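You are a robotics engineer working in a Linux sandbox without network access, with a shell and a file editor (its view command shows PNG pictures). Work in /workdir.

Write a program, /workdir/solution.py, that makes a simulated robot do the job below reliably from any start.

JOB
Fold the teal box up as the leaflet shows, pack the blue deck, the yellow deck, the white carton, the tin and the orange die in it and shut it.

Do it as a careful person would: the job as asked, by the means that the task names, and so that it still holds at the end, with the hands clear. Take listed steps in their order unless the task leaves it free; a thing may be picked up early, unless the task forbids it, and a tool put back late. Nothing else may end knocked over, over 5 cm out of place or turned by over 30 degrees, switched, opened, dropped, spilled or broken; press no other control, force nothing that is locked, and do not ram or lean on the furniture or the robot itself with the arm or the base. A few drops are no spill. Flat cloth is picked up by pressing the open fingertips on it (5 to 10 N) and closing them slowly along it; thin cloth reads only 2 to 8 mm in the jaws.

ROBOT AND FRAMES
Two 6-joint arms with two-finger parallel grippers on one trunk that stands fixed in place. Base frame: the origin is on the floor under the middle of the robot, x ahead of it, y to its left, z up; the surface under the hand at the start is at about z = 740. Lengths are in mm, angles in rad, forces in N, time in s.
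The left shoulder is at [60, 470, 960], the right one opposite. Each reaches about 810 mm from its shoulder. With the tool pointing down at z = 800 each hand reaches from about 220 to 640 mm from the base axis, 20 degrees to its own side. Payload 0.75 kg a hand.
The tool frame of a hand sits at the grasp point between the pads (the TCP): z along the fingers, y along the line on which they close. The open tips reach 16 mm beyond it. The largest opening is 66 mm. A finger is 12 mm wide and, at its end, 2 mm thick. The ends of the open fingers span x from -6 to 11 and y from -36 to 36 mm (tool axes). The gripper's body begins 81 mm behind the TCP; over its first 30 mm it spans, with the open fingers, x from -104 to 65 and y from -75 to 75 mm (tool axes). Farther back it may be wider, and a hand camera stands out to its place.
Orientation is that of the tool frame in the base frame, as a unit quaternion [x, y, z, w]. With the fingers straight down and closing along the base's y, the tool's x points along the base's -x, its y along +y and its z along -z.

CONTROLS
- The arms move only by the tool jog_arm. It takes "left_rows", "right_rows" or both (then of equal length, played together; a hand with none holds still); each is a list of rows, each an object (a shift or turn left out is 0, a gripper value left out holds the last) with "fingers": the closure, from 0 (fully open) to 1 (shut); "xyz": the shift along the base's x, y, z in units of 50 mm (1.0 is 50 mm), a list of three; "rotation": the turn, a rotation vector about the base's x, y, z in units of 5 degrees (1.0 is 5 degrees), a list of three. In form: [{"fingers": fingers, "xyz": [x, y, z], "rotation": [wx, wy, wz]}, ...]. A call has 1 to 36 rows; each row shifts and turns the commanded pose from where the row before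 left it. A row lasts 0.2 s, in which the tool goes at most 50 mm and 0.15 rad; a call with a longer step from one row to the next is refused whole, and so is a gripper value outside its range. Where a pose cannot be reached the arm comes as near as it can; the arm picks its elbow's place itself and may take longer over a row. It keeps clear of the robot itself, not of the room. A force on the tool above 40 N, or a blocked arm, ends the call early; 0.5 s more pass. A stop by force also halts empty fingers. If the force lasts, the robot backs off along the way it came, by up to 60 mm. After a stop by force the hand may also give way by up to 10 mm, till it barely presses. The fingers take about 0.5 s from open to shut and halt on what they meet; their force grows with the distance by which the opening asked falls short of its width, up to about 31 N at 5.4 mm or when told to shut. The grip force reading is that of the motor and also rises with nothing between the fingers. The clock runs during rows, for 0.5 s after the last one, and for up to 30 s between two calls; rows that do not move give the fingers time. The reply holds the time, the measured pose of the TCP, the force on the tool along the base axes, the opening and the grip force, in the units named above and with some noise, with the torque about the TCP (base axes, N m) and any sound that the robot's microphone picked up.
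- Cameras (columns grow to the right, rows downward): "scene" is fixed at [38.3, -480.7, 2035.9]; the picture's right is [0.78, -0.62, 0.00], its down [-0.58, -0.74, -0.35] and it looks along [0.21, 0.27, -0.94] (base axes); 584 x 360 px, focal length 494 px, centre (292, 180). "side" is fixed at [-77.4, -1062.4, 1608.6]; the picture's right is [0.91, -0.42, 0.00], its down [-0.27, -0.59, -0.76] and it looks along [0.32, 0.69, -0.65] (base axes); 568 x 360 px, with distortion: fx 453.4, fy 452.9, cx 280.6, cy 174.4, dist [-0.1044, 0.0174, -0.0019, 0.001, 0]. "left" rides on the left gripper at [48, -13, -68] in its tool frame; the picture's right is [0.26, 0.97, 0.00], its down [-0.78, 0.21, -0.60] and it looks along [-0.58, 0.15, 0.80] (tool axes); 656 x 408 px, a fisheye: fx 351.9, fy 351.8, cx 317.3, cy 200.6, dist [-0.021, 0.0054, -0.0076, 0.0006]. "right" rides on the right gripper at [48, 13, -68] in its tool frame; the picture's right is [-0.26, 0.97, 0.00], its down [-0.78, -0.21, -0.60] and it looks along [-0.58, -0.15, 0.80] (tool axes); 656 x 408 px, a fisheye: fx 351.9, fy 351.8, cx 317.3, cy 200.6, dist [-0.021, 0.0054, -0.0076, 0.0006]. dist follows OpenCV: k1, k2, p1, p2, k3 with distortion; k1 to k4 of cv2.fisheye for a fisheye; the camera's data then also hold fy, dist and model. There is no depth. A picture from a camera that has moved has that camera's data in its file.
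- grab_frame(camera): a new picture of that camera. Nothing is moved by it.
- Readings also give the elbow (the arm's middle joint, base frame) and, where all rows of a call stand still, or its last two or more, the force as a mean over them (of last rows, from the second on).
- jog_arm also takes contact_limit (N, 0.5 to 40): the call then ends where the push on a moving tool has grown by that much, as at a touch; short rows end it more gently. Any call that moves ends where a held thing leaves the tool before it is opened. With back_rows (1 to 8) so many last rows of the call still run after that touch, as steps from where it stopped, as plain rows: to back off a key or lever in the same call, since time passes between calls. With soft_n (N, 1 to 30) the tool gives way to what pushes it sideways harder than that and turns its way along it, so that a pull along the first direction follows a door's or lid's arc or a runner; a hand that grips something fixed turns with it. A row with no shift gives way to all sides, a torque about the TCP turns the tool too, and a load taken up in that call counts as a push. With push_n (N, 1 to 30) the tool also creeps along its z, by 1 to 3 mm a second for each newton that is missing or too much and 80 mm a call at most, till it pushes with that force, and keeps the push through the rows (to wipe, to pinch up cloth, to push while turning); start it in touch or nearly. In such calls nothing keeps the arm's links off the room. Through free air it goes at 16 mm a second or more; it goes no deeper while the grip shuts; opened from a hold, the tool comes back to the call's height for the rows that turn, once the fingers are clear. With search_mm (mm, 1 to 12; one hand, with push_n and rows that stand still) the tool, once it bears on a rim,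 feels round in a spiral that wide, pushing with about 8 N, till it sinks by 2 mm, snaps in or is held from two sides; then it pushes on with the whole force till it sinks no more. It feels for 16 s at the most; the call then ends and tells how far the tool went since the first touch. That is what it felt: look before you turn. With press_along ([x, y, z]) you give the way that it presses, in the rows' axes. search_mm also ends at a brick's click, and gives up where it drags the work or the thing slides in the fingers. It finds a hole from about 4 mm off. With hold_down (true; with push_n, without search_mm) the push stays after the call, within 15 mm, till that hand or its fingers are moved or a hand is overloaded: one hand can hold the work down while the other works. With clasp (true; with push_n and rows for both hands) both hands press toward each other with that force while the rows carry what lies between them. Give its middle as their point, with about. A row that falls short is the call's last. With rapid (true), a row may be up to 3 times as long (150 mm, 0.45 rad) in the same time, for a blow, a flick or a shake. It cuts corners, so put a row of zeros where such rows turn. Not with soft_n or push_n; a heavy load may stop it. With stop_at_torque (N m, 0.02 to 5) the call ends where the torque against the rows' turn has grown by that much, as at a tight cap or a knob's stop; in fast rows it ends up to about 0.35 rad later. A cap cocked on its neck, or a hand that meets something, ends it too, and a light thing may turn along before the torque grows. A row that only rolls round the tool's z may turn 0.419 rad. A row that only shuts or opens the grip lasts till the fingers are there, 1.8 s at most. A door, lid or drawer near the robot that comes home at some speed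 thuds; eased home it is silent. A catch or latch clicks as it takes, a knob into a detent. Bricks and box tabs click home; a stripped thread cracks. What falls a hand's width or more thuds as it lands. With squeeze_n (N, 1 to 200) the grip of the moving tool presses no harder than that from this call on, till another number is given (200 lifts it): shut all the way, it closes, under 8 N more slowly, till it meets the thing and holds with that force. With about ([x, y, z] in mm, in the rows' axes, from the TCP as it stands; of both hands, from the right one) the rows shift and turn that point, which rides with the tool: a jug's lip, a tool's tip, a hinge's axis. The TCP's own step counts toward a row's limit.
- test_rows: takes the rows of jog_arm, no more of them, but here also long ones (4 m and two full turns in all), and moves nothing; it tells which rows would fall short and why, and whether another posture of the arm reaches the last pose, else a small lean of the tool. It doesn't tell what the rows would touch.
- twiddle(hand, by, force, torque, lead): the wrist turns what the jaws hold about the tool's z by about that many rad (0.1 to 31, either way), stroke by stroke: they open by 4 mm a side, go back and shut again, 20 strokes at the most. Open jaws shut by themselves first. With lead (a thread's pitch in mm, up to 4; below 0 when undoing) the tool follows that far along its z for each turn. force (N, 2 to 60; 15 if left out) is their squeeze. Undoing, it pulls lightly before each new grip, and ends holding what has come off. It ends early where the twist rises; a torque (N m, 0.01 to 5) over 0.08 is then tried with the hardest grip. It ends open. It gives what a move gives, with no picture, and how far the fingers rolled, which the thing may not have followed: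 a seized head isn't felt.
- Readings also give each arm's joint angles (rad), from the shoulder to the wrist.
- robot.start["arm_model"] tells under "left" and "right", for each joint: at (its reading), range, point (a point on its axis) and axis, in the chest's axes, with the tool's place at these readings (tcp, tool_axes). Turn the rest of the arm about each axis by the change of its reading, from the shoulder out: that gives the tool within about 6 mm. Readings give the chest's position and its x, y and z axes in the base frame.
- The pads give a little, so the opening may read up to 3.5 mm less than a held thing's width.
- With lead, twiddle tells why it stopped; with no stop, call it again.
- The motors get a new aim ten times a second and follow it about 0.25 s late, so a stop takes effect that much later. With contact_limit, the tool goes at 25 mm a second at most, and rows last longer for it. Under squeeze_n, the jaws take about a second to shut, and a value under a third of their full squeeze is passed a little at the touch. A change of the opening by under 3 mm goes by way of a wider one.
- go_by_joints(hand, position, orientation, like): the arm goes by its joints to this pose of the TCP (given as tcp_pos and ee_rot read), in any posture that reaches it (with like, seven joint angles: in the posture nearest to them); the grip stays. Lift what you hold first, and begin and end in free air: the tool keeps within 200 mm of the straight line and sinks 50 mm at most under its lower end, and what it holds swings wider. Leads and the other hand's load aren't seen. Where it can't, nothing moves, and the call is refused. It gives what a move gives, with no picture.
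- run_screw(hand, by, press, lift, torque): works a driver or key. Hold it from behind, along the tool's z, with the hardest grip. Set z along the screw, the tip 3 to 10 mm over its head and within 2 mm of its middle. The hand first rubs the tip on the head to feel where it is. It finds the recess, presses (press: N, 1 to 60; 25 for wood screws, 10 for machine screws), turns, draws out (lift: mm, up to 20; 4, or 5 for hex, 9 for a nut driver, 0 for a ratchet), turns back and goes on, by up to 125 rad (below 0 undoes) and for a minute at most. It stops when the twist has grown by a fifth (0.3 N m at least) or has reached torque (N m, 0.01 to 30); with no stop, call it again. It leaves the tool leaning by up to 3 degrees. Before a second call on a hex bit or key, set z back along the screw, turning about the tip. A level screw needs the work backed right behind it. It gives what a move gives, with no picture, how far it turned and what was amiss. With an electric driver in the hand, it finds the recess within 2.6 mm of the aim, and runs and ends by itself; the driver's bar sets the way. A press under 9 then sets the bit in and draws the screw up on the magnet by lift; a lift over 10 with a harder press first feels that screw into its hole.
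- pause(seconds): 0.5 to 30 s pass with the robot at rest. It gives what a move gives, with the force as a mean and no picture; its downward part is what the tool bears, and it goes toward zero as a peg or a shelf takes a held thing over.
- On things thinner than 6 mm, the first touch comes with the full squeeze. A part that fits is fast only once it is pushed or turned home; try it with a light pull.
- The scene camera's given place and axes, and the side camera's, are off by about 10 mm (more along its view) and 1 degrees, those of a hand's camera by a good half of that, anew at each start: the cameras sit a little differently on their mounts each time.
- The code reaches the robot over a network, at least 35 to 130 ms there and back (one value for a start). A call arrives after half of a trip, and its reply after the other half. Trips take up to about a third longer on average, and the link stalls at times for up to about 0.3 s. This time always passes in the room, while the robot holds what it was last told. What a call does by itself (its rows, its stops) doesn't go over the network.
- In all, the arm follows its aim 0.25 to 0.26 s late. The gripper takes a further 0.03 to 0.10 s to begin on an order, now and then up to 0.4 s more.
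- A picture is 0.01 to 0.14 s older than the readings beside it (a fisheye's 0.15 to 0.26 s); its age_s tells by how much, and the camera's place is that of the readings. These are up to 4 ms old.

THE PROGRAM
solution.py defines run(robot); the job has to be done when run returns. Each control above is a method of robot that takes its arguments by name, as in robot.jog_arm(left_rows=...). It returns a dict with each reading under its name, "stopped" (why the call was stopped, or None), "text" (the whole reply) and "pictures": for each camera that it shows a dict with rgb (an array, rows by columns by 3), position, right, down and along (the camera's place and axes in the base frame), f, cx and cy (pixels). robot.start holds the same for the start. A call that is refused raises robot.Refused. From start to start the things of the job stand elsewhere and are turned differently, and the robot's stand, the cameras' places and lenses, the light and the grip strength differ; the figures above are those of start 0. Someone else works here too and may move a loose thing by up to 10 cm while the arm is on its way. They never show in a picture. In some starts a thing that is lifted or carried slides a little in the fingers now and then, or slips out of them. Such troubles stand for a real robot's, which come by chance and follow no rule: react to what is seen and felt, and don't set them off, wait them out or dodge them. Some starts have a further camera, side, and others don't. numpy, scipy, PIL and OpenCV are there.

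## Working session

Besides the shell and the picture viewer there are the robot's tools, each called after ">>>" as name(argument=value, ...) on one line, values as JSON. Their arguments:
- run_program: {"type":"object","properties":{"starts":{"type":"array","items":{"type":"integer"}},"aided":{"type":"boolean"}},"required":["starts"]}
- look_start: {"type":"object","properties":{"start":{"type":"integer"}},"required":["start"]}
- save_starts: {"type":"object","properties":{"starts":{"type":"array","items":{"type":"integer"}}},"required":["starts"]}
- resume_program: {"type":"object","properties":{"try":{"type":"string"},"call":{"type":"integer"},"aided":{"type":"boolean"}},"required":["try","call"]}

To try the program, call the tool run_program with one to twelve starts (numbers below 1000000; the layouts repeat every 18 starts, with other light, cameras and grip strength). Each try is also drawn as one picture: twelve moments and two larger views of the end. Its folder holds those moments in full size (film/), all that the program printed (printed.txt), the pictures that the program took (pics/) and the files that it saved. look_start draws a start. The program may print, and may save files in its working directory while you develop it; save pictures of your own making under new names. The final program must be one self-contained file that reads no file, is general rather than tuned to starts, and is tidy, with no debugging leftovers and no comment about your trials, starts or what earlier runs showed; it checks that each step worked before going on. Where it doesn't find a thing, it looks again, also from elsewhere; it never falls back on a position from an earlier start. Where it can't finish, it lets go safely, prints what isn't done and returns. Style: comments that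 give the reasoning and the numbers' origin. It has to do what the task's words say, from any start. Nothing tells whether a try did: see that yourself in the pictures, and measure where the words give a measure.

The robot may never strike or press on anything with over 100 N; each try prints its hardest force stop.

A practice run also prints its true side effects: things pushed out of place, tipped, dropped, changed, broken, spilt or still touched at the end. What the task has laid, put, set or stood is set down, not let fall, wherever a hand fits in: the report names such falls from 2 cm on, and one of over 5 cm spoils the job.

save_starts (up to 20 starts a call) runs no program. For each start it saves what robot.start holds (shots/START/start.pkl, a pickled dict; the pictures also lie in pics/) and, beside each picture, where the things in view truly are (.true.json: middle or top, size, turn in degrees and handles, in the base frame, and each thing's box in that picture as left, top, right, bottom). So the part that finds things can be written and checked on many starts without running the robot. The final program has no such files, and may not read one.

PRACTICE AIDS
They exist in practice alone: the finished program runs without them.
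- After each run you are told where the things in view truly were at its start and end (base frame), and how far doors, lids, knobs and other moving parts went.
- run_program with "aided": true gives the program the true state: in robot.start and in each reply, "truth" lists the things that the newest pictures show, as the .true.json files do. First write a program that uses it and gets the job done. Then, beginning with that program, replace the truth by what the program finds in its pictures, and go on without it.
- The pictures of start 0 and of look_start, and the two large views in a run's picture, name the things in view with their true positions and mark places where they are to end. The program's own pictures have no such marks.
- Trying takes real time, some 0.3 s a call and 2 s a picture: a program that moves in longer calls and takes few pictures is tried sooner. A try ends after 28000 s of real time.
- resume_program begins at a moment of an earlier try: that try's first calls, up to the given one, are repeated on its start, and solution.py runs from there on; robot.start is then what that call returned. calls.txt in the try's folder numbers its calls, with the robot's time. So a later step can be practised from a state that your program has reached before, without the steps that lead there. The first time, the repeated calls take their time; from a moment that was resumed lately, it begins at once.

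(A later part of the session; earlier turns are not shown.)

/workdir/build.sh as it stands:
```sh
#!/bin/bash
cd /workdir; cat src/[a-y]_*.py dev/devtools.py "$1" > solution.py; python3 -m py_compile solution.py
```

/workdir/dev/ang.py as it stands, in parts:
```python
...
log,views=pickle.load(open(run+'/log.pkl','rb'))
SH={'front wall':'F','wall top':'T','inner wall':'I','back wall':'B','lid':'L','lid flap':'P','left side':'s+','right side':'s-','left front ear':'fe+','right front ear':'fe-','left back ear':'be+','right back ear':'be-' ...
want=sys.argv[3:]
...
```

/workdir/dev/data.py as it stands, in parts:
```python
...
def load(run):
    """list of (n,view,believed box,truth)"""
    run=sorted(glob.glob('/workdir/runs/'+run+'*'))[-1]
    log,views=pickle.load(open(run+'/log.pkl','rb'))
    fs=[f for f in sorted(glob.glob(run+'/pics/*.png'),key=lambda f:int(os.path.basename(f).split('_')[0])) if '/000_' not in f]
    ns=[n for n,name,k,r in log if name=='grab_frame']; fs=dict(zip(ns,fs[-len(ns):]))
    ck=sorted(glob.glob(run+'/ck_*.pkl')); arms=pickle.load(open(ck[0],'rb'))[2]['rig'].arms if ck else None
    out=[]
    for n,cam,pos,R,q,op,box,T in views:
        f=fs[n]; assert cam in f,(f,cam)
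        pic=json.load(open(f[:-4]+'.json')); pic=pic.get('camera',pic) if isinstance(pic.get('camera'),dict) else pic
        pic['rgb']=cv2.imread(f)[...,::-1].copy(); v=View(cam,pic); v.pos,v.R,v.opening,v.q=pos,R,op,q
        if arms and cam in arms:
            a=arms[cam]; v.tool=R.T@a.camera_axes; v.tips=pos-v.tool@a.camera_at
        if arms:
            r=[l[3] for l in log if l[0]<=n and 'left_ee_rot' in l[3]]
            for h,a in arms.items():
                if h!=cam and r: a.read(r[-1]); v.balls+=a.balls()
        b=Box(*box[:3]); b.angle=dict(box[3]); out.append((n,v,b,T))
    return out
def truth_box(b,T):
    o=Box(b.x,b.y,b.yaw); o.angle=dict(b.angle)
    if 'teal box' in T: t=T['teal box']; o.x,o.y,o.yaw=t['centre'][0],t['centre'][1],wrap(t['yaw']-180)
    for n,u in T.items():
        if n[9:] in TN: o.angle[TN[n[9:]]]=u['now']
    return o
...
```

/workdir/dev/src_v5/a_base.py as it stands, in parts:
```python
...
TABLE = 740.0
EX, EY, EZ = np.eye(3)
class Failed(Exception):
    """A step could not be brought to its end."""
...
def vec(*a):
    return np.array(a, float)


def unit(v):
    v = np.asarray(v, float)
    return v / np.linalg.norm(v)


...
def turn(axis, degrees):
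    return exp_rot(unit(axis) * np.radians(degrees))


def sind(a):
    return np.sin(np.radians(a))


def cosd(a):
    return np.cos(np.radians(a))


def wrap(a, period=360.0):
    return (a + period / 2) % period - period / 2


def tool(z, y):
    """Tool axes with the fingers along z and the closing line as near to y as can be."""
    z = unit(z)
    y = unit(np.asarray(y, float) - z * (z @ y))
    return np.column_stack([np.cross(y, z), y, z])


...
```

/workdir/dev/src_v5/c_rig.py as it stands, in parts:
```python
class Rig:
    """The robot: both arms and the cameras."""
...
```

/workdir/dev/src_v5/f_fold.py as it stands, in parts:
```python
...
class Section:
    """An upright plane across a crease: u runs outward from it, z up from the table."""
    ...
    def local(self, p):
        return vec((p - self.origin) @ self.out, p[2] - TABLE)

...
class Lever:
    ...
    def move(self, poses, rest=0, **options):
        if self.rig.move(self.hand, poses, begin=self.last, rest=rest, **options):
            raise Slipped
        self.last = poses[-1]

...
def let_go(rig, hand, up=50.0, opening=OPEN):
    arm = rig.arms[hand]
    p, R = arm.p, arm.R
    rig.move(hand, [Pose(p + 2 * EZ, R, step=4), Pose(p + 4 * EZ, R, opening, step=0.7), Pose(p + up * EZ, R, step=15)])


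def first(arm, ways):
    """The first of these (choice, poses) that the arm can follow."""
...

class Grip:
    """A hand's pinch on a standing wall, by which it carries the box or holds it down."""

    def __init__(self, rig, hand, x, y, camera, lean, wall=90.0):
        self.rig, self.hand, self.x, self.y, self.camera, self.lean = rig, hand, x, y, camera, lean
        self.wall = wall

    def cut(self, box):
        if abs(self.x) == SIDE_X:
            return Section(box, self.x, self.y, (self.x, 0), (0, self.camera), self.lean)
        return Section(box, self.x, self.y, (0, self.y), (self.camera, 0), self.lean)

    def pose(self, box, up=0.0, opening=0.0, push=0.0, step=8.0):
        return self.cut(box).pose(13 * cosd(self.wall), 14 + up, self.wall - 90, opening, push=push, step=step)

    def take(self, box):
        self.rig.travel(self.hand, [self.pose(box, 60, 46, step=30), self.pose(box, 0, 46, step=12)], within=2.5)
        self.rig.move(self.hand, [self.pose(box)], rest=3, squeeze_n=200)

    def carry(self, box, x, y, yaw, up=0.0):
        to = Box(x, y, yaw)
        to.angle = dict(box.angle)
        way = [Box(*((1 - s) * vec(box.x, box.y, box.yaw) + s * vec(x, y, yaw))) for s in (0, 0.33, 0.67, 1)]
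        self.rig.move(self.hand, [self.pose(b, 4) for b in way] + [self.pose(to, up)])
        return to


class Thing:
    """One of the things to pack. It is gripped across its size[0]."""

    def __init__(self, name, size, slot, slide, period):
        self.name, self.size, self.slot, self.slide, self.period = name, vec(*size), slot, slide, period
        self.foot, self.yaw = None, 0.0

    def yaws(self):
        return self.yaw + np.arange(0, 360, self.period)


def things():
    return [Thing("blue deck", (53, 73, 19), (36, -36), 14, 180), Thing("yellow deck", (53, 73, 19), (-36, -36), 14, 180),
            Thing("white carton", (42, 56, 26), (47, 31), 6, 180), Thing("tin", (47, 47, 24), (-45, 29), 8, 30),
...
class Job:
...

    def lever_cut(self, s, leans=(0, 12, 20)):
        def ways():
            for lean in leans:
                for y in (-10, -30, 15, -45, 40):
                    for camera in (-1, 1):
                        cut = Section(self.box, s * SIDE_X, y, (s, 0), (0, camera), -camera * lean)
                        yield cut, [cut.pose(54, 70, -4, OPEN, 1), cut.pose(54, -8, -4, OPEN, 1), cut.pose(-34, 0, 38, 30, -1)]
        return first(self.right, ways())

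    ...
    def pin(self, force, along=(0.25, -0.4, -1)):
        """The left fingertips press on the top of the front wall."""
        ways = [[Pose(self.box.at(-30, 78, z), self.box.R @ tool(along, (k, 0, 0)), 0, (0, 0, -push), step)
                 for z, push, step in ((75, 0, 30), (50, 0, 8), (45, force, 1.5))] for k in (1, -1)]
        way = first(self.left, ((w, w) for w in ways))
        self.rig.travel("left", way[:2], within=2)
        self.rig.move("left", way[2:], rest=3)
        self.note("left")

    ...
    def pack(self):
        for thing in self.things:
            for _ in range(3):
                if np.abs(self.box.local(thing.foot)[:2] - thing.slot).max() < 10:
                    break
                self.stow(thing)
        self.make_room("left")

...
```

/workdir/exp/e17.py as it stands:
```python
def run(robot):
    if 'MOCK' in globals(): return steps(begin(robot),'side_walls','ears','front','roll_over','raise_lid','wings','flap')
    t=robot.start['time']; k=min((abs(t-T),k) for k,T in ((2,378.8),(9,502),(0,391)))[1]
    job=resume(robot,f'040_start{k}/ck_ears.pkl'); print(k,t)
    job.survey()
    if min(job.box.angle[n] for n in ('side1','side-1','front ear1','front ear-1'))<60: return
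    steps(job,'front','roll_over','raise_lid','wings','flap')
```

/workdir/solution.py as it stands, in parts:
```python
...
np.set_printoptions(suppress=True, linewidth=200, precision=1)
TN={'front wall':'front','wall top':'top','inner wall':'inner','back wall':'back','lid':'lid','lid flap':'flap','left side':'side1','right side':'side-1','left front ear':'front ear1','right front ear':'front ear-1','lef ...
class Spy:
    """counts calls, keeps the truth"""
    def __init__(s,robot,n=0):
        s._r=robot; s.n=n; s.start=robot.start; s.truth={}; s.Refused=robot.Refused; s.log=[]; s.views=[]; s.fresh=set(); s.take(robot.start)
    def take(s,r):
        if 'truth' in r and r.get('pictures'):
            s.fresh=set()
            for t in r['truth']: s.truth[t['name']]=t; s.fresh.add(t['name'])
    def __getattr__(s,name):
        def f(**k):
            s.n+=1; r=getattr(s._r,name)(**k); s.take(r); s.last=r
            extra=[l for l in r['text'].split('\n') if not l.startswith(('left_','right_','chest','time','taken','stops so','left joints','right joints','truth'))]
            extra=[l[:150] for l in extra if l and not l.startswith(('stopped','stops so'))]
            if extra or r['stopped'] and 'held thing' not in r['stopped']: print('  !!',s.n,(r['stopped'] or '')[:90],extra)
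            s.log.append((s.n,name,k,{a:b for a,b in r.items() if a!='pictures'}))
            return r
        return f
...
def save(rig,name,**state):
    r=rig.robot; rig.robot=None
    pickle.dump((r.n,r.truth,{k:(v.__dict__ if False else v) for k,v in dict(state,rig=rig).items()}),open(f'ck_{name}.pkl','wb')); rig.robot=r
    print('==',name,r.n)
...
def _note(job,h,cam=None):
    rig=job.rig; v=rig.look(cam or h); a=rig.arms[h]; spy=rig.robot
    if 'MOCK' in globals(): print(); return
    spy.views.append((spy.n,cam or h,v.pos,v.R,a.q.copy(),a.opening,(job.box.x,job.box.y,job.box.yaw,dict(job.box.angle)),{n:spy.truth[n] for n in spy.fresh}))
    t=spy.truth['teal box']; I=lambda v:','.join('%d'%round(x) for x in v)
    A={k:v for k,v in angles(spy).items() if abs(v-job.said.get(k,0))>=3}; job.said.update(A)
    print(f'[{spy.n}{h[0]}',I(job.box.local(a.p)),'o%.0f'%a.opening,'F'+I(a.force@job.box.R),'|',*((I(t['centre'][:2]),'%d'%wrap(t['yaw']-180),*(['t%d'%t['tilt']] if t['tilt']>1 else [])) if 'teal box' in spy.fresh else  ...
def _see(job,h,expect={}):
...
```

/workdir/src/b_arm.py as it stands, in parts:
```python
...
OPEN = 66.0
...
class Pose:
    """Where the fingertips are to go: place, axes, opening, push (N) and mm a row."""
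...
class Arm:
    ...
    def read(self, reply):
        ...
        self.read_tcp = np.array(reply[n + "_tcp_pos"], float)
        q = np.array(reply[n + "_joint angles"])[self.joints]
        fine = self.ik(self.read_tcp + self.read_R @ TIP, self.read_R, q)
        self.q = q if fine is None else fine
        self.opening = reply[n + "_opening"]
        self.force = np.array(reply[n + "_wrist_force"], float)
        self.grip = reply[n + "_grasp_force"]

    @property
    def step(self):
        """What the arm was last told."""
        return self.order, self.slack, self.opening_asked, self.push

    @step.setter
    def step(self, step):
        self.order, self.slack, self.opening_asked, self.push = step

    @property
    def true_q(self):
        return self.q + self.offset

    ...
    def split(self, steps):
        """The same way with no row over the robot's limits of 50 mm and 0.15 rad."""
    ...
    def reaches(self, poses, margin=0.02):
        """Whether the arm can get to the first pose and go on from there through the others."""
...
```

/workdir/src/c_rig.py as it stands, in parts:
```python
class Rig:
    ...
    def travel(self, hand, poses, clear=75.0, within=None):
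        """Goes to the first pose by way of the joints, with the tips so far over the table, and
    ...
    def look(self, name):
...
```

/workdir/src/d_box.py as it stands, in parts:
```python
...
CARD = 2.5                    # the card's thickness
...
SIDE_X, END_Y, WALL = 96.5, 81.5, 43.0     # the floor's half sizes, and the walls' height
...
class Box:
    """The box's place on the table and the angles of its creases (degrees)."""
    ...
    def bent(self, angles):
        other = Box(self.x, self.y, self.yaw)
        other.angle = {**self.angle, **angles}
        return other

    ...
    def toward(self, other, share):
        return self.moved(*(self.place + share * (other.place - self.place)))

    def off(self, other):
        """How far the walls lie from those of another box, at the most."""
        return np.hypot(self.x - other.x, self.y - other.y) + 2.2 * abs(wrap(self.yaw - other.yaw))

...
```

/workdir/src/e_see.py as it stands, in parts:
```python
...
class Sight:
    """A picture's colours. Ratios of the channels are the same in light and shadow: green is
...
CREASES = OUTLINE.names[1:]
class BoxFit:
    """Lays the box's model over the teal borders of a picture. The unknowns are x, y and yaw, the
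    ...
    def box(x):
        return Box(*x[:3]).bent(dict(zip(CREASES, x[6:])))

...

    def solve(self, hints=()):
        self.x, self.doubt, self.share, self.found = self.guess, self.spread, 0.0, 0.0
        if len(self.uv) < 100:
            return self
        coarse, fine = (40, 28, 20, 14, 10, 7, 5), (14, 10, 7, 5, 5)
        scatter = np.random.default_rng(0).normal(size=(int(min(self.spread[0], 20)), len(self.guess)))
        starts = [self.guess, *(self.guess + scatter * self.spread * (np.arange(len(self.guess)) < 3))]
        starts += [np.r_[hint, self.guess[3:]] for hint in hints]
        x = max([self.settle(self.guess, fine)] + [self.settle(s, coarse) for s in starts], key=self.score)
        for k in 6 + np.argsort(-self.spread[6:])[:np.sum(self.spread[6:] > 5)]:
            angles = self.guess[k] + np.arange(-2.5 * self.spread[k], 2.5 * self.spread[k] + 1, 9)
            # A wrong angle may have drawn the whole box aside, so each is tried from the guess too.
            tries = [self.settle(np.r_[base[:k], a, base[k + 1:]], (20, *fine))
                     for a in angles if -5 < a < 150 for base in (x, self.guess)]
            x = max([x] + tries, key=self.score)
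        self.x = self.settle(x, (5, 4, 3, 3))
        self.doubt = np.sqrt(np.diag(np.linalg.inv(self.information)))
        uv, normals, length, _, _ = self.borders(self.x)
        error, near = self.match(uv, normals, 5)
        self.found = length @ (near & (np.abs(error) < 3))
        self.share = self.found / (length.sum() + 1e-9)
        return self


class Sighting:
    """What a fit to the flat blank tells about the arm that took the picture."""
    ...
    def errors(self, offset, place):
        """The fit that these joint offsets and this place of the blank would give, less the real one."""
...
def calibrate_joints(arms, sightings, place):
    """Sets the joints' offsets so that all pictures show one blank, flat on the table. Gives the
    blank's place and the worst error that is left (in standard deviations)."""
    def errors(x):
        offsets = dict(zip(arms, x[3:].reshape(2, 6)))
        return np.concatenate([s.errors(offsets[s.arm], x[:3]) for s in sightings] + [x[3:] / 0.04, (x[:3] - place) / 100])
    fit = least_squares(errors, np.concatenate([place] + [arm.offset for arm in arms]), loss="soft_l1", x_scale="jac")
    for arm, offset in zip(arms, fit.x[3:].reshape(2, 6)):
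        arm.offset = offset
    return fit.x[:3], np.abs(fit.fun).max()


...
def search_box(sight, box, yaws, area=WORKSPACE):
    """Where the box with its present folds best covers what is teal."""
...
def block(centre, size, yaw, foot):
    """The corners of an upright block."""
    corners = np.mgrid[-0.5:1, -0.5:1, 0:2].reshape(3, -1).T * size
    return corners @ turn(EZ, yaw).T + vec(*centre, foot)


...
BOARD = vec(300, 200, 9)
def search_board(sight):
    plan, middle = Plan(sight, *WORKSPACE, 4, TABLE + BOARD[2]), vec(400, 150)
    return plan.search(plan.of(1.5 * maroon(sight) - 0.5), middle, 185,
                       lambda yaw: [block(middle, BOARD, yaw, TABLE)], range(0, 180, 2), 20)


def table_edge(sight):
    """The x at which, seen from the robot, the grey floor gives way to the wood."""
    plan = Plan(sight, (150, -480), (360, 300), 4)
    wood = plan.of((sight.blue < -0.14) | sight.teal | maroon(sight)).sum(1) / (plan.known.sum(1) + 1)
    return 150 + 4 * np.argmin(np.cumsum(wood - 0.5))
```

```bash
cd /workdir; mv src/f_fold.py src/g_fold.py; cat > src/f_watch.py <<'E'


# ---------------------------------------------------------------- keeping track

class Thing:
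    """One of the things to pack. It is gripped across its size[0]."""

    def __init__(self, name, size, period, slot, slide, colour):
        self.name, self.size, self.period, self.slot, self.slide = name, vec(*size), period, slot, slide
        self.colour = colour
        self.foot, self.yaw = None, 0.0

    @property
    def round(self):
        return self.period < 90

    def yaws(self):
        return self.yaw + np.arange(0, 360, self.period)

    def corners(self, foot, yaw):
        if not self.round:
            return block(foot[:2], self.size, yaw, foot[2])
        return np.array([foot + vec(cosd(a) / 2, sind(a) / 2, z) * self.size for a in range(0, 360, 15) for z in (0, 1)])


def things():
    return [Thing("blue deck", (53, 73, 19), 180, (36, -36), 14, lambda s: (s.blue > 0.3) & (s.blue - 0.45 * s.green > 0.12)),
            Thing("yellow deck", (53, 73, 19), 180, (-36, -36), 14, lambda s: (s.blue < -0.52) & (s.green > -0.33)),
            Thing("white carton", (42, 56, 26), 180, (47, 31), 6, lambda s: (np.abs(s.green) < 0.15) & (np.abs(s.blue) < 0.15)),
            Thing("tin", (47, 47, 24), 30, (-45, 29), 8, lambda s: (s.green > 0.2) & (s.blue < -0.25)),
            Thing("orange die", (25, 25, 25), 90, (2, 26), 6, lambda s: (s.green < -0.35) & (s.blue < -0.35))]


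SIDE = {"left": 1, "right": -1}
# Fingertips (from the blank's middle), the fingers' direction and their closing line.
STANCES = {"left": [((0, 170, 170), (0, -0.45, -1), (1, 0, 0)), ((-60, 130, 150), (0.4, -0.5, -1), (0, 1, 0)),
                    ((30, 150, 200), (0.4, -0.7, -1), (0.5, 1, 0)), ((-70, 120, 130), (0.15, -0.75, -1), (0, 1, 0))],
           "right": [((0, -60, 150), (-0.5, 0, -1), (0, 1, 0)), ((-40, 0, 130), (0, -0.4, -1), (-1, 0.3, 0)),
                     ((60, -20, 130), (0.1, -0.3, -1), (-1, 0, 0)), ((0, -120, 150), (0, 0.1, -1), (-1, 0, 0)),
                     ((-60, -170, 130), (0, 0.7, -1), (0, 1, 0))]}


class Watch:
    """What the robot knows about the box and the table, and its ways of finding it out."""

    def __init__(self, rig):
        self.rig, self.left, self.right = rig, rig.arms["left"], rig.arms["right"]
        self.box, self.doubt = Box(400, -170, 0), dict.fromkeys(CREASES, 0.3)
        self.things = things()
        self.sight = self.board = self.board_edge = self.table_edge = None

    def go(self, hand, poses, within=None):
        """Travels over the walls, and with the right hand also over the raised lid."""
        high = hand == "right" and self.box.angle["back"] > 10
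        self.rig.travel(hand, poses, 230 if high else 80, within)

    def park(self, hand):
        self.go(hand, [Pose((300, 580 * SIDE[hand], 980), tool(-EZ, EY), OPEN)])

    def spread(self, shift, yaw, height=2.5, lean=0.5):
        return np.r_[shift, shift, yaw, height, lean, lean, [self.doubt[name] for name in CREASES]]

    def calibrate(self):
        """Both hands look at the flat blank from several sides."""
        self.park("right")
        self.park("left")
        for _ in range(3):
            scene = Sight(self.rig.look("scene"))
            self.box = self.box.moved(*search_box(scene, self.box, range(-180, 180, 4))[0])
            sightings, worst = [], np.inf
            for hand, arm in self.rig.arms.items():
                for at, along, across in STANCES[hand]:
                    p = vec(self.box.x, self.box.y, TABLE) + at
                    poses = [Pose(p + s * (arm.shoulder - p), tool(along, across), OPEN) for s in np.arange(0, 0.4, 0.04)]
                    for pose in [pose for pose in poses if arm.reaches([pose], 0.08)][:1]:
                        self.go(hand, [pose])
                        new = all(s.arm is not arm for s in sightings)
                        fit = BoxFit(Sight(self.rig.look(hand)), self.box, self.spread(*((25, 5, 12, 3) if new else (10, 3, 8, 2)))).solve()
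                        dbg(hand[0], '%.2f/%d' % (fit.share, fit.found))
                        if fit.good:
                            sightings.append(Sighting(arm, fit))
                            place, worst = calibrate_joints([self.left, self.right], sightings, self.box.place)
                            self.box = self.box.moved(*place)
                            dbg('%.1f' % worst)
                self.park(hand)
            if worst < 5 and all(sum(s.arm is arm for s in sightings) > 2 for arm in self.rig.arms.values()):
                return self.map_table()
        raise Failed("the blank can't be seen well")

    def map_table(self):
        """Sets the scene camera right by the blank, and finds the board and the table's edge."""
        view = self.rig.look("scene")
        fit = BoxFit(Sight(view), self.box, self.spread(20, 2, 0.1, 0.01)).solve()
        if fit.good:
            seen = fit.box(fit.x)
            self.rig.scene_shift = np.r_[0, 0, np.radians(self.box.yaw - seen.yaw), self.box.at(*seen.local(view.pos)) - view.pos]
            view.move(self.rig.scene_shift)
        sight = self.sight = Sight(view)
        self.table_edge = table_edge(sight)
        self.board, share = search_board(sight)
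        dbg('scene %.2f' % fit.share, self.rig.scene_shift[3:5], 'board %.2f' % share)
        self.board_edge = block(self.board[:2], BOARD, self.board[2], TABLE)[:, 1].min()

    def expect(self, bent):
        """Notes what a step should have done to the creases: name -> (angle, doubt)."""
        self.box = self.box.bent({name: angle for name, (angle, _) in bent.items()})
        self.doubt.update({name: doubt for name, (_, doubt) in bent.items()})

    def see(self, hand, moved=(4, 1.5), hints=()):
        """Measures the box from where the hand is, given by how much it may have shifted and
        turned. Tells whether the picture showed it, with all creases that were in doubt."""
        self.sight = Sight(self.rig.look(hand))
        fit = self.fit = BoxFit(self.sight, self.box, self.spread(*moved)).solve(hints)
        if not fit.good or fit.doubt[6:].max() > 9:
            return False
        self.box = fit.box(fit.x)
        self.doubt = {name: min(self.doubt[name], max(doubt, 2.5), 5) for name, doubt in zip(CREASES, fit.doubt[6:])}
        return True

    def viewpoints(self, hand, target, distance):
        """Poses that put the target just beyond the fingertips in the hand's picture."""
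        arm = self.rig.arms[hand]
        for swing, lean in ((0, 20), (0, 35), (50, 25), (-50, 25), (0, 50), (50, 45), (-50, 45)):
            away = unit((target - arm.shoulder) * [1, 1, 0])
            ray = sind(lean) * away - cosd(lean) * EZ
            R = tool(ray, turn(EZ, 90 + swing) @ away) @ turn(EY, 17)
            pose = Pose(target - distance * ray - R @ arm.camera_at, R, OPEN)
            if arm.reaches([pose], 0.08):
                yield pose

    def survey(self, hand, target=(0, 0, 20), moved=(20, 8)):
        """Measures the box from high up; failing that, from elsewhere, and with the scene camera's help."""
        hints = []
        for k in range(5):
            around = self.box.moved(*hints[0]) if hints else self.box
            poses = list(self.viewpoints(hand, around.at(*target), 330))
            if poses:
                self.go(hand, [poses[k % len(poses)]])
            if self.see(hand, moved, hints):
                return
            moved = 40, 15
            hints = [search_box(Sight(self.rig.look("scene")), self.box, self.box.yaw + np.arange(-48, 49, 4))[0]]
        raise Failed("the box can't be seen well")

    def approach(self, hand, hover):
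        """Goes to the pose hover() over the work and measures the box from there: what the hand
        sees itself is free of its arm's errors. Starts again where the box had been moved."""
        for _ in range(3):
            self.go(hand, [hover()])
            before = self.box
            if not self.see(hand):
                self.survey(hand)
            if self.box.off(before) < 15:
                return
E
python3 - <<'E'
p='/workdir/src/e_see.py'; s=open(p).read()
s=s.replace('''    def solve(self, hints=()):''','''    @property
    def good(self):
        return self.share > 0.6 and self.found > 300

    def solve(self, hints=()):''')
open(p,'w').write(s)
p='/workdir/src/g_fold.py'; s=open(p).read()
a=s.index('class Grip:'); b=s.index('    def lever_cut(')
s=s[:a]+'''class Grip:
    """A hand's pinch on a standing wall, by which it carries the box or holds it down. It keeps
    to the box as its own hand has seen it."""

    def __init__(self, rig, hand, box, x, y, camera, lean):
        self.rig, self.hand, self.box = rig, hand, box
        self.x, self.y, self.camera, self.lean, self.wall = x, y, camera, lean, 89.0

    def cut(self, box=None):
        if abs(self.x) == SIDE_X:
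            return Section(box or self.box, self.x, self.y, (self.x, 0), (0, self.camera), self.lean)
        return Section(box or self.box, self.x, self.y, (0, self.y), (self.camera, 0), self.lean)

    def pose(self, up=0.0, opening=0.0, push=0.0, step=8.0, box=None):
        return self.cut(box).pose(13 * cosd(self.wall), 14 + up, self.wall - 90, opening, push=push, step=step)

    def hold(self, up=0.0, push=0.0, step=8.0):
        self.rig.move(self.hand, [self.pose(up, push=push, step=step)])

    def take(self):
        self.rig.travel(self.hand, [self.pose(60, 46, step=30), self.pose(0, 46, step=12)], within=2.5)
        self.rig.move(self.hand, [self.pose()], rest=3, squeeze_n=200)

    def carry(self, *place):
        start, self.box = self.box, self.box.moved(*place)
        self.rig.move(self.hand, [self.pose(4, box=start.toward(self.box, s)) for s in (0, 0.33, 0.67, 1)] + [self.pose()])


class Job(Watch):
    def blank_y(self):
        return min(self.board_edge - 215, -175)

    def slide(self, goal):
        """Drags the flat blank under the open fingertips."""
        def ways():
            for lean in (0, 15, 25, 35):
                for outward, camera in (((1, 0), (0, -1)), ((0, 1), (-1, 0))):
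                    cuts = [Section(self.box.toward(goal, s), 0, -20, outward, camera, lean) for s in (0, 0.25, 0.5, 0.75, 1)]
                    way = [cuts[0].pose(0, z, 0, OPEN, step=step) for z, step in ((70, 30), (10, 12))]
                    way += [cut.pose(0, CARD, 0, OPEN, push=14, step=6 if k else 1.5) for k, cut in enumerate(cuts)]
                    yield way, way
        self.approach("right", lambda: first(self.right, ways())[0])
        way = first(self.right, ways())
        self.rig.go("right", way[:2], within=2)
        self.rig.move("right", way[2:3], rest=2)
        self.rig.move("right", way[3:], rest=3)
        self.note("right")
        let_go(self.rig, "right", 70)
        self.box = goal
        self.survey("right")

    def lay_out(self):
        goal = self.box.moved(378, self.blank_y(), 0)
        for _ in range(3):
            if self.box.off(goal) < 25:
                break
            self.slide(goal)

'''+s[b:]
open(p,'w').write(s)
E
cat > dev/devtools.py <<'E'


import pickle, os, time
np.set_printoptions(suppress=True, linewidth=200, precision=1)
TN={'front wall':'front','wall top':'top','inner wall':'inner','back wall':'back','lid':'lid','lid flap':'flap','left side':'side1','right side':'side-1','left front ear':'front ear1','right front ear':'front ear-1','left back ear':'back ear1','right back ear':'back ear-1','left lid wing':'wing1','right lid wing':'wing-1'}
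SH={'front':'F','top':'T','inner':'I','back':'B','lid':'L','flap':'P','side1':'s+','side-1':'s-','front ear1':'fe+','front ear-1':'fe-','back ear1':'be+','back ear-1':'be-','wing1':'w+','wing-1':'w-'}
_I=lambda v:','.join('%d'%round(x) for x in v)
_out=[]
def dbg(*a): _out.append(' '.join(str(x) for x in a)+' ')
def say(*a): _out.append(' '.join(str(x) for x in a)+'\n')
def _flush(): open('trace.txt','w').write(''.join(_out))
class Spy:
    """counts calls, keeps the truth"""
    def __init__(s,robot,n=0):
        s._r=robot; s.n=n; s.start=robot.start; s.truth={}; s.Refused=robot.Refused; s.log=[]; s.views=[]; s.fresh=set(); s.take(robot.start); s.t=0; s.said={}
    def take(s,r):
        if 'truth' in r and r.get('pictures'):
            s.fresh=set()
            for t in r['truth']: s.truth[t['name']]=t; s.fresh.add(t['name'])
    def __getattr__(s,name):
        def f(**k):
            s.n+=1; r=getattr(s._r,name)(**k); s.take(r); s.t=r.get('time',s.t)
            extra=[l for l in r['text'].split('\n') if not l.startswith(('left_','right_','chest','time','taken','stops so','left joints','right joints','truth'))]
            extra=[l[:120] for l in extra if l and not l.startswith(('stopped','stops so'))]
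            if extra or r['stopped']: say('  !!',s.n,re.sub(r'stopped in |the | hand|; the commanded.*','',r['stopped'] or '')[:70],*extra)
            s.log.append((s.n,name,k,{a:b for a,b in r.items() if a!='pictures'}))
            return r
        return f
def true_angles(spy):
    return {TN[n[9:]]:t["now"] for n,t in spy.truth.items() if n[9:] in TN and n in spy.fresh}
def save(job,name):
    r=job.rig.robot; keep=job.sight,getattr(job,'fit',None); job.rig.robot=job.sight=job.fit=None
    cols=[t.colour for t in job.things]
    for t in job.things: t.colour=None
    pickle.dump((r.n,r.truth,job),open(f'ck_{name}.pkl','wb')); job.rig.robot=r; job.sight,job.fit=keep
    for t,c in zip(job.things,cols): t.colour=c
    say('==',name,r.n,'t=%d'%r.t); _flush()
def resume(robot,path):
    n,truth,job=pickle.load(open('/workdir/runs/'+path,'rb'))
    spy=job.rig.robot=Spy(robot,n); spy.truth={**truth,**spy.truth}
    old=job.things; job.things=things()
    for t,u in zip(job.things,old): t.foot,t.yaw=u.foot,u.yaw
    for a in job.rig.arms.values(): a.read(robot.start)
    return job
import sys,types
_m=types.ModuleType('sol'); sys.modules['sol']=_m
for _n,_c in list(globals().items()):
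    if isinstance(_c,type) and _c.__module__==__name__: _c.__module__='sol'; setattr(_m,_n,_c)
_look=Rig.look
def _look2(rig,name):
    v=_look(rig,name); spy=rig.robot; d={k:x for k,x in v.__dict__.items() if k!='rgb'}
    spy.views.append(dict(n=spy.n,view=pickle.loads(pickle.dumps(d)),truth={n:spy.truth[n] for n in spy.fresh})); return v
Rig.look=_look2
_solve=BoxFit.solve
def _solve2(fit,hints=()):
    _solve(fit,hints)
    if _spy: _spy[0].views[-1].update(guess=fit.guess,spread=fit.spread,hints=hints,x=fit.x)
    return fit
BoxFit.solve=_solve2; _spy=[]
def _line(job,h):
    spy=job.rig.robot; a=job.rig.arms[h]
    return f'[{spy.n}{h[0]} '+_I(job.box.local(a.p))+' o%.0f'%a.opening
def _truth_words(job):
    spy=job.rig.robot; A={k:v for k,v in true_angles(spy).items() if abs(v-spy.said.get(k,0))>=3}; spy.said.update(A); t=spy.truth.get('teal box')
    return [*((_I([*t['centre'][:2],wrap(t['yaw']-180)]),*(['t%d'%t['tilt']] if t['tilt']>1 else [])) if 'teal box' in spy.fresh else ()),*['%s=%d'%(SH[k],round(v)) for k,v in A.items()]]
NOTES=True
def _note(job,h):
    if 'MOCK' in globals(): return
    if NOTES and job.rig.robot.truth: job.rig.look(h)
    say(_line(job,h),'F'+_I(job.rig.arms[h].force@job.box.R),'|',*(_truth_words(job) if NOTES else ()),']')
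_see=Watch.see
def _see2(job,h,*a,**k):
    before=job.box; ok=_see(job,h,*a,**k); spy=job.rig.robot; f=job.fit; b=f.box(f.x)
    if 'teal box' in spy.fresh:
        t=spy.truth['teal box']; e=b.place-[*t['centre'][:2],wrap(t['yaw']-180)]
        w=['e'+_I(e),*['%s%+d'%(SH[c],round(b.angle[c]-v)) for c,v in true_angles(spy).items() if abs(b.angle[c]-v)>5],'|',*_truth_words(job)]
    else: w=[_I(b.place),*['%s=%d'%(SH[c],round(v)) for c,v in b.angle.items() if abs(v-spy.said.get(c,0))>=4]]; spy.said.update({c:v for c,v in b.angle.items() if abs(v-spy.said.get(c,0))>=4})
    say(_line(job,h),'SEE' if ok else 'BLIND','%.2f/%d'%(f.share,f.found),'dz%.0f'%f.x[3],*w,']'); return ok
Watch.see=_see2; Watch.note=_note
def begin(robot):
    spy=Spy(robot); _spy[:]=[spy]; return Job(Rig(spy))
def steps(job,*names):
    r=job.rig.robot; _spy[:]=[r]
    try:
        for n in names:
            if callable(n): n(job); continue
            getattr(job,n)(); save(job,n)
    except Failed as e:
        if 'MOCK' in globals(): raise
        say('FAILED',e); print('FAILED',n,e)
    finally:
        _flush(); pickle.dump((r.log,r.views),open('log.pkl','wb'))
E
cat > exp/e22.py <<'E'

def report(job):
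    spy=job.rig.robot; t=spy.truth['teal box']
    say('\nbox err',job.box.place-[*t['centre'][:2],wrap(t['yaw']-180)],'edge',job.table_edge,'board',job.board,job.board_edge)
    for a in job.rig.arms.values(): say(np.degrees(a.offset))
    if 'red parts board' in spy.truth: t=spy.truth['red parts board']; say('true board',t['centre'],t['yaw'])
def items(job):
    spy=job.rig.robot
    c=vec(*job.board[:2],760)
    for p in list(job.viewpoints('left',c,330))[:1]:
        job.go('left',[p]); job.rig.look('left')
    for th in job.things:
        t=spy.truth.get(th.name)
        if not t: continue
        for lean in (0,12,20,26,31):
            p=Pose(vec(*t['centre'][:2],TABLE+80),turn(EZ,t['yaw']%90-45*0-(90 if t['yaw']%90>70 else 0))@tool(-EZ,EX)@turn(EY,-lean),OPEN)
            if job.left.reaches([p]):
                job.go('left',[p]); job.rig.look('left'); break
    job.park('left')
def run(robot):
    steps(begin(robot),'calibrate',report,items,'lay_out')
E
./build.sh exp/e22.py
```

```text
(no output)
```

>>> run_program(starts=[0,1,3,4,5,6,8,11,14,15,16,17], aided=true)

```text
start 0: the program ran to its end; ended at 79 s after 37 calls; force stops 0; side effects: none; picture: runs/064_start0/film.png
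truly, at the start (base frame, mm): teal box middle [360.0, -231.0, 741.0], turned -180.0 degrees; blue deck middle [529.0, 149.0, 758.0], turned -88.0 degrees; teal box inside top [360.0, -233.0, 743.0], turned -180.0 degrees; yellow deck middle [528.0, 53.0, 758.0], turned -95.0 degrees; white carton middle [428.0, 54.0, 762.0], turned -86.0 degrees; tin middle [429.0, 150.0, 761.0], turned -91.0 degrees; orange die middle [338.0, 103.0, 761.0], turned -77.0 degrees; teal box front wall middle [360.0, -128.0, 741.0], turned to -0.0 degrees (shut 90.0, open 0.0); teal box wall top middle [360.0, -103.0, 741.0], turned to -0.0 degrees (shut 90.0, open 0.0); teal box inner wall middle [360.0, -79.0, 741.0], turned to 0.0 degrees (shut 90.0, open 0.0); teal box right front ear middle [242.0, -126.0, 741.0], turned to -0.0 degrees (shut 90.0, open 0.0); red parts board middle [433.0, 102.0, 744.0], turned -91.0 degrees; teal box right side middle [242.0, -232.0, 741.0], turned to 0.0 degrees (shut 90.0, open 0.0); teal box left front ear middle [478.0, -126.0, 741.0], turned to -0.0 degrees (shut 90.0, open 0.0); teal box left side middle [478.0, -231.0, 741.0], turned to 0.0 degrees (shut 90.0, open 0.0); teal box back wall middle [360.0, -335.0, 741.0], turned to -0.0 degrees (shut 90.0, open 0.0)
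truly, at the end (base frame, mm): teal box middle [360.0, -231.0, 741.0], turned -180.0 degrees; blue deck middle [529.0, 149.0, 758.0], turned -88.0 degrees; teal box inside top [360.0, -233.0, 743.0], turned -180.0 degrees; yellow deck middle [528.0, 53.0, 758.0], turned -95.0 degrees; white carton middle [428.0, 54.0, 762.0], turned -86.0 degrees; tin middle [429.0, 150.0, 761.0], turned -91.0 degrees; orange die middle [338.0, 103.0, 761.0], turned -77.0 degrees; teal box lid flap middle [361.0, -526.0, 741.0], turned to 0.0 degrees (shut 90.0, open 0.0); teal box right lid wing middle [252.0, -436.0, 741.0], turned to 0.0 degrees (shut 90.0, open 0.0); teal box lid middle [360.0, -433.0, 741.0], turned to 0.0 degrees (shut 90.0, open 0.0); teal box left lid wing middle [469.0, -435.0, 741.0], turned to 0.0 degrees (shut 90.0, open 0.0); teal box back wall middle [360.0, -335.0, 741.0], turned to -0.0 degrees (shut 90.0, open 0.0); teal box right back ear middle [242.0, -334.0, 741.0], turned to 0.0 degrees (shut 90.0, open 0.0); teal box left back ear middle [478.0, -334.0, 741.0], turned to 0.0 degrees (shut 90.0, open 0.0); teal box right side middle [242.0, -232.0, 741.0], turned to 0.0 degrees (shut 90.0, open 0.0)
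truly, parts that move: teal box front wall turns from 90 (shut) to 0 (open) degrees: -0 at the start, -0 to -0 on the way, -0 at the end; teal box wall top turns from 90 (shut) to 0 (open) degrees: -0 at the start, -0 to -0 on the way, -0 at the end; teal box inner wall turns from 90 (shut) to 0 (open) degrees: 0 at the start, 0 to 0 on the way, 0 at the end; teal box right front ear turns from 90 (shut) to 0 (open) degrees: -0 at the start, -0 to -0 on the way, -0 at the end; teal box right side turns from 90 (shut) to 0 (open) degrees: 0 at the start, 0 to 0 on the way, 0 at the end; teal box left front ear turns from 90 (shut) to 0 (open) degrees: -0 at the start, -0 to -0 on the way, -0 at the end; teal box left side turns from 90 (shut) to 0 (open) degrees: 0 at the start, 0 to 0 on the way, 0 at the end; teal box back wall turns from 90 (shut) to 0 (open) degrees: -0 at the start, -0 to -0 on the way, -0 at the end

start 1: the program ran to its end; ended at 146 s after 78 calls; force stops 0; side effects: none; picture: runs/064_start1/film.png
truly, at the start (base frame, mm): teal box middle [392.0, -216.0, 741.0], turned 156.0 degrees; blue deck middle [422.0, 70.0, 758.0], turned -176.0 degrees; teal box inside top [391.0, -218.0, 743.0], turned 156.0 degrees; yellow deck middle [326.0, 68.0, 758.0], turned 177.0 degrees; white carton middle [324.0, 168.0, 762.0], turned -174.0 degrees; tin middle [420.0, 170.0, 761.0], turned -179.0 degrees; orange die middle [370.0, 259.0, 761.0], turned -165.0 degrees; red parts board middle [372.0, 164.0, 744.0], turned -179.0 degrees; teal box right side middle [284.0, -168.0, 741.0], turned to 0.0 degrees (shut 90.0, open 0.0); teal box right front ear middle [327.0, -72.0, 741.0], turned to -0.0 degrees (shut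 90.0, open 0.0); teal box right back ear middle [242.0, -262.0, 741.0], turned to 0.0 degrees (shut 90.0, open 0.0); teal box front wall middle [434.0, -122.0, 741.0], turned to -0.0 degrees (shut 90.0, open 0.0); teal box wall top middle [444.0, -100.0, 741.0], turned to -0.0 degrees (shut 90.0, open 0.0); teal box inner wall middle [454.0, -77.0, 741.0], turned to 0.0 degrees (shut 90.0, open 0.0); teal box back wall middle [349.0, -311.0, 741.0], turned to -0.0 degrees (shut 90.0, open 0.0); teal box right lid wing middle [209.0, -358.0, 741.0], turned to 0.0 degrees (shut 90.0, open 0.0)
truly, at the end (base frame, mm): teal box middle [397.0, -187.0, 742.0], turned 159.0 degrees; blue deck middle [422.0, 70.0, 758.0], turned -176.0 degrees; teal box inside top [396.0, -189.0, 743.0], turned 159.0 degrees; yellow deck middle [326.0, 68.0, 758.0], turned 177.0 degrees; white carton middle [324.0, 168.0, 762.0], turned -174.0 degrees; tin middle [420.0, 170.0, 761.0], turned -179.0 degrees; orange die middle [370.0, 259.0, 761.0], turned -165.0 degrees; teal box back wall middle [360.0, -283.0, 742.0], turned to -0.0 degrees (shut 90.0, open 0.0); teal box right back ear middle [250.0, -241.0, 742.0], turned to 0.3 degrees (shut 90.0, open 0.0); teal box right side middle [286.0, -145.0, 742.0], turned to 0.5 degrees (shut 90.0, open 0.0); teal box lid middle [325.0, -375.0, 741.0], turned to 0.0 degrees (shut 90.0, open 0.0); teal box left back ear middle [471.0, -325.0, 742.0], turned to 0.4 degrees (shut 90.0, open 0.0); teal box right lid wing middle [223.0, -339.0, 741.0], turned to 0.0 degrees (shut 90.0, open 0.0); teal box left side middle [507.0, -229.0, 742.0], turned to 0.2 degrees (shut 90.0, open 0.0); teal box front wall middle [433.0, -90.0, 742.0],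 turned to 0.2 degrees (shut 90.0, open 0.0); teal box right front ear middle [324.0, -47.0, 742.0], turned to 0.0 degrees (shut 90.0, open 0.0)
truly, parts that move: teal box right side turns from 90 (shut) to 0 (open) degrees: 0 at the start, 0 to 0.5 on the way, 0.5 at the end; teal box right front ear turns from 90 (shut) to 0 (open) degrees: -0 at the start, -0 to -0 on the way, 0 at the end; teal box right back ear turns from 90 (shut) to 0 (open) degrees: 0 at the start, 0 to 0.3 on the way, 0.3 at the end; teal box front wall turns from 90 (shut) to 0 (open) degrees: -0 at the start, -0 to 0.2 on the way, 0.2 at the end; teal box wall top turns from 90 (shut) to 0 (open) degrees: -0 at the start, -0 to -0 on the way, -0 at the end; teal box inner wall turns from 90 (shut) to 0 (open) degrees: 0 at the start, 0 to 0 on the way, -0 at the end; teal box back wall turns from 90 (shut) to 0 (open) degrees: -0 at the start, -0 to 0.1 on the way, -0 at the end; teal box right lid wing turns from 90 (shut) to 0 (open) degrees: 0 at the start, 0 to 0 on the way, 0 at the end

start 3: the program ran to its end; ended at 131 s after 68 calls; force stops 0; side effects: none; picture: runs/064_start3/film.png
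truly, at the start (base frame, mm): teal box middle [432.0, -218.0, 741.0], turned 163.0 degrees; blue deck middle [347.0, 252.0, 758.0], turned 4.0 degrees; teal box inside top [431.0, -219.0, 743.0], turned 163.0 degrees; yellow deck middle [443.0, 254.0, 758.0], turned -3.0 degrees; white carton middle [444.0, 154.0, 762.0], turned 6.0 degrees; tin middle [348.0, 152.0, 761.0], turned 1.0 degrees; orange die middle [397.0, 63.0, 761.0], turned 15.0 degrees; teal box right side middle [319.0, -183.0, 741.0], turned to 0.0 degrees (shut 90.0, open 0.0); teal box right front ear middle [350.0, -82.0, 741.0], turned to -0.0 degrees (shut 90.0, open 0.0); red parts board middle [396.0, 158.0, 744.0], turned 1.0 degrees; teal box right back ear middle [289.0, -281.0, 741.0], turned to 0.0 degrees (shut 90.0, open 0.0); teal box front wall middle [462.0, -119.0, 741.0], turned to -0.0 degrees (shut 90.0, open 0.0); teal box wall top middle [470.0, -95.0, 741.0], turned to -0.0 degrees (shut 90.0, open 0.0); teal box inner wall middle [477.0, -72.0, 741.0], turned to 0.0 degrees (shut 90.0, open 0.0); teal box back wall middle [401.0, -316.0, 741.0], turned to -0.0 degrees (shut 90.0, open 0.0); teal box right lid wing middle [268.0, -381.0, 741.0], turned to 0.0 degrees (shut 90.0, open 0.0)
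truly, at the end (base frame, mm): teal box middle [388.0, -220.0, 742.0], turned 166.0 degrees; blue deck middle [347.0, 252.0, 758.0], turned 4.0 degrees; teal box inside top [388.0, -222.0, 743.0], turned 166.0 degrees; yellow deck middle [443.0, 254.0, 758.0], turned -3.0 degrees; white carton middle [444.0, 154.0, 762.0], turned 6.0 degrees; tin middle [348.0, 152.0, 761.0], turned 1.0 degrees; orange die middle [397.0, 63.0, 761.0], turned 15.0 degrees; teal box back wall middle [364.0, -320.0, 742.0], turned to -0.0 degrees (shut 90.0, open 0.0); teal box right back ear middle [250.0, -292.0, 742.0], turned to 0.1 degrees (shut 90.0, open 0.0); teal box right side middle [274.0, -192.0, 742.0], turned to 0.1 degrees (shut 90.0, open 0.0); teal box lid middle [341.0, -416.0, 741.0], turned to 0.0 degrees (shut 90.0, open 0.0); teal box left back ear middle [479.0, -347.0, 742.0], turned to 0.1 degrees (shut 90.0, open 0.0); teal box left side middle [503.0, -248.0, 742.0], turned to 0.1 degrees (shut 90.0, open 0.0); teal box front wall middle [413.0, -120.0, 742.0], turned to 0.1 degrees (shut 90.0, open 0.0); teal box right lid wing middle [235.0, -393.0, 742.0], turned to 0.0 degrees (shut 90.0, open 0.0); teal box wall top middle [418.0, -95.0, 742.0], turned to -0.0 degrees (shut 90.0, open 0.0)
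truly, parts that move: teal box right side turns from 90 (shut) to 0 (open) degrees: 0 at the start, 0 to 0.1 on the way, 0.1 at the end; teal box right front ear turns from 90 (shut) to 0 (open) degrees: -0 at the start, -0 to -0 on the way, -0 at the end; teal box right back ear turns from 90 (shut) to 0 (open) degrees: 0 at the start, 0 to 0.1 on the way, 0.1 at the end; teal box front wall turns from 90 (shut) to 0 (open) degrees: -0 at the start, -0 to 0.2 on the way, 0.1 at the end; teal box wall top turns from 90 (shut) to 0 (open) degrees: -0 at the start, -0 to -0 on the way, -0 at the end; teal box inner wall turns from 90 (shut) to 0 (open) degrees: 0 at the start, 0 to 0 on the way, -0 at the end; teal box back wall turns from 90 (shut) to 0 (open) degrees: -0 at the start, -0 to 0.1 on the way, -0 at the end; teal box right lid wing turns from 90 (shut) to 0 (open) degrees: 0 at the start, 0 to 0 on the way, 0 at the end

start 4: the program ran to its end; ended at 139 s after 67 calls; force stops 0; side effects: none; picture: runs/064_start4/film.png
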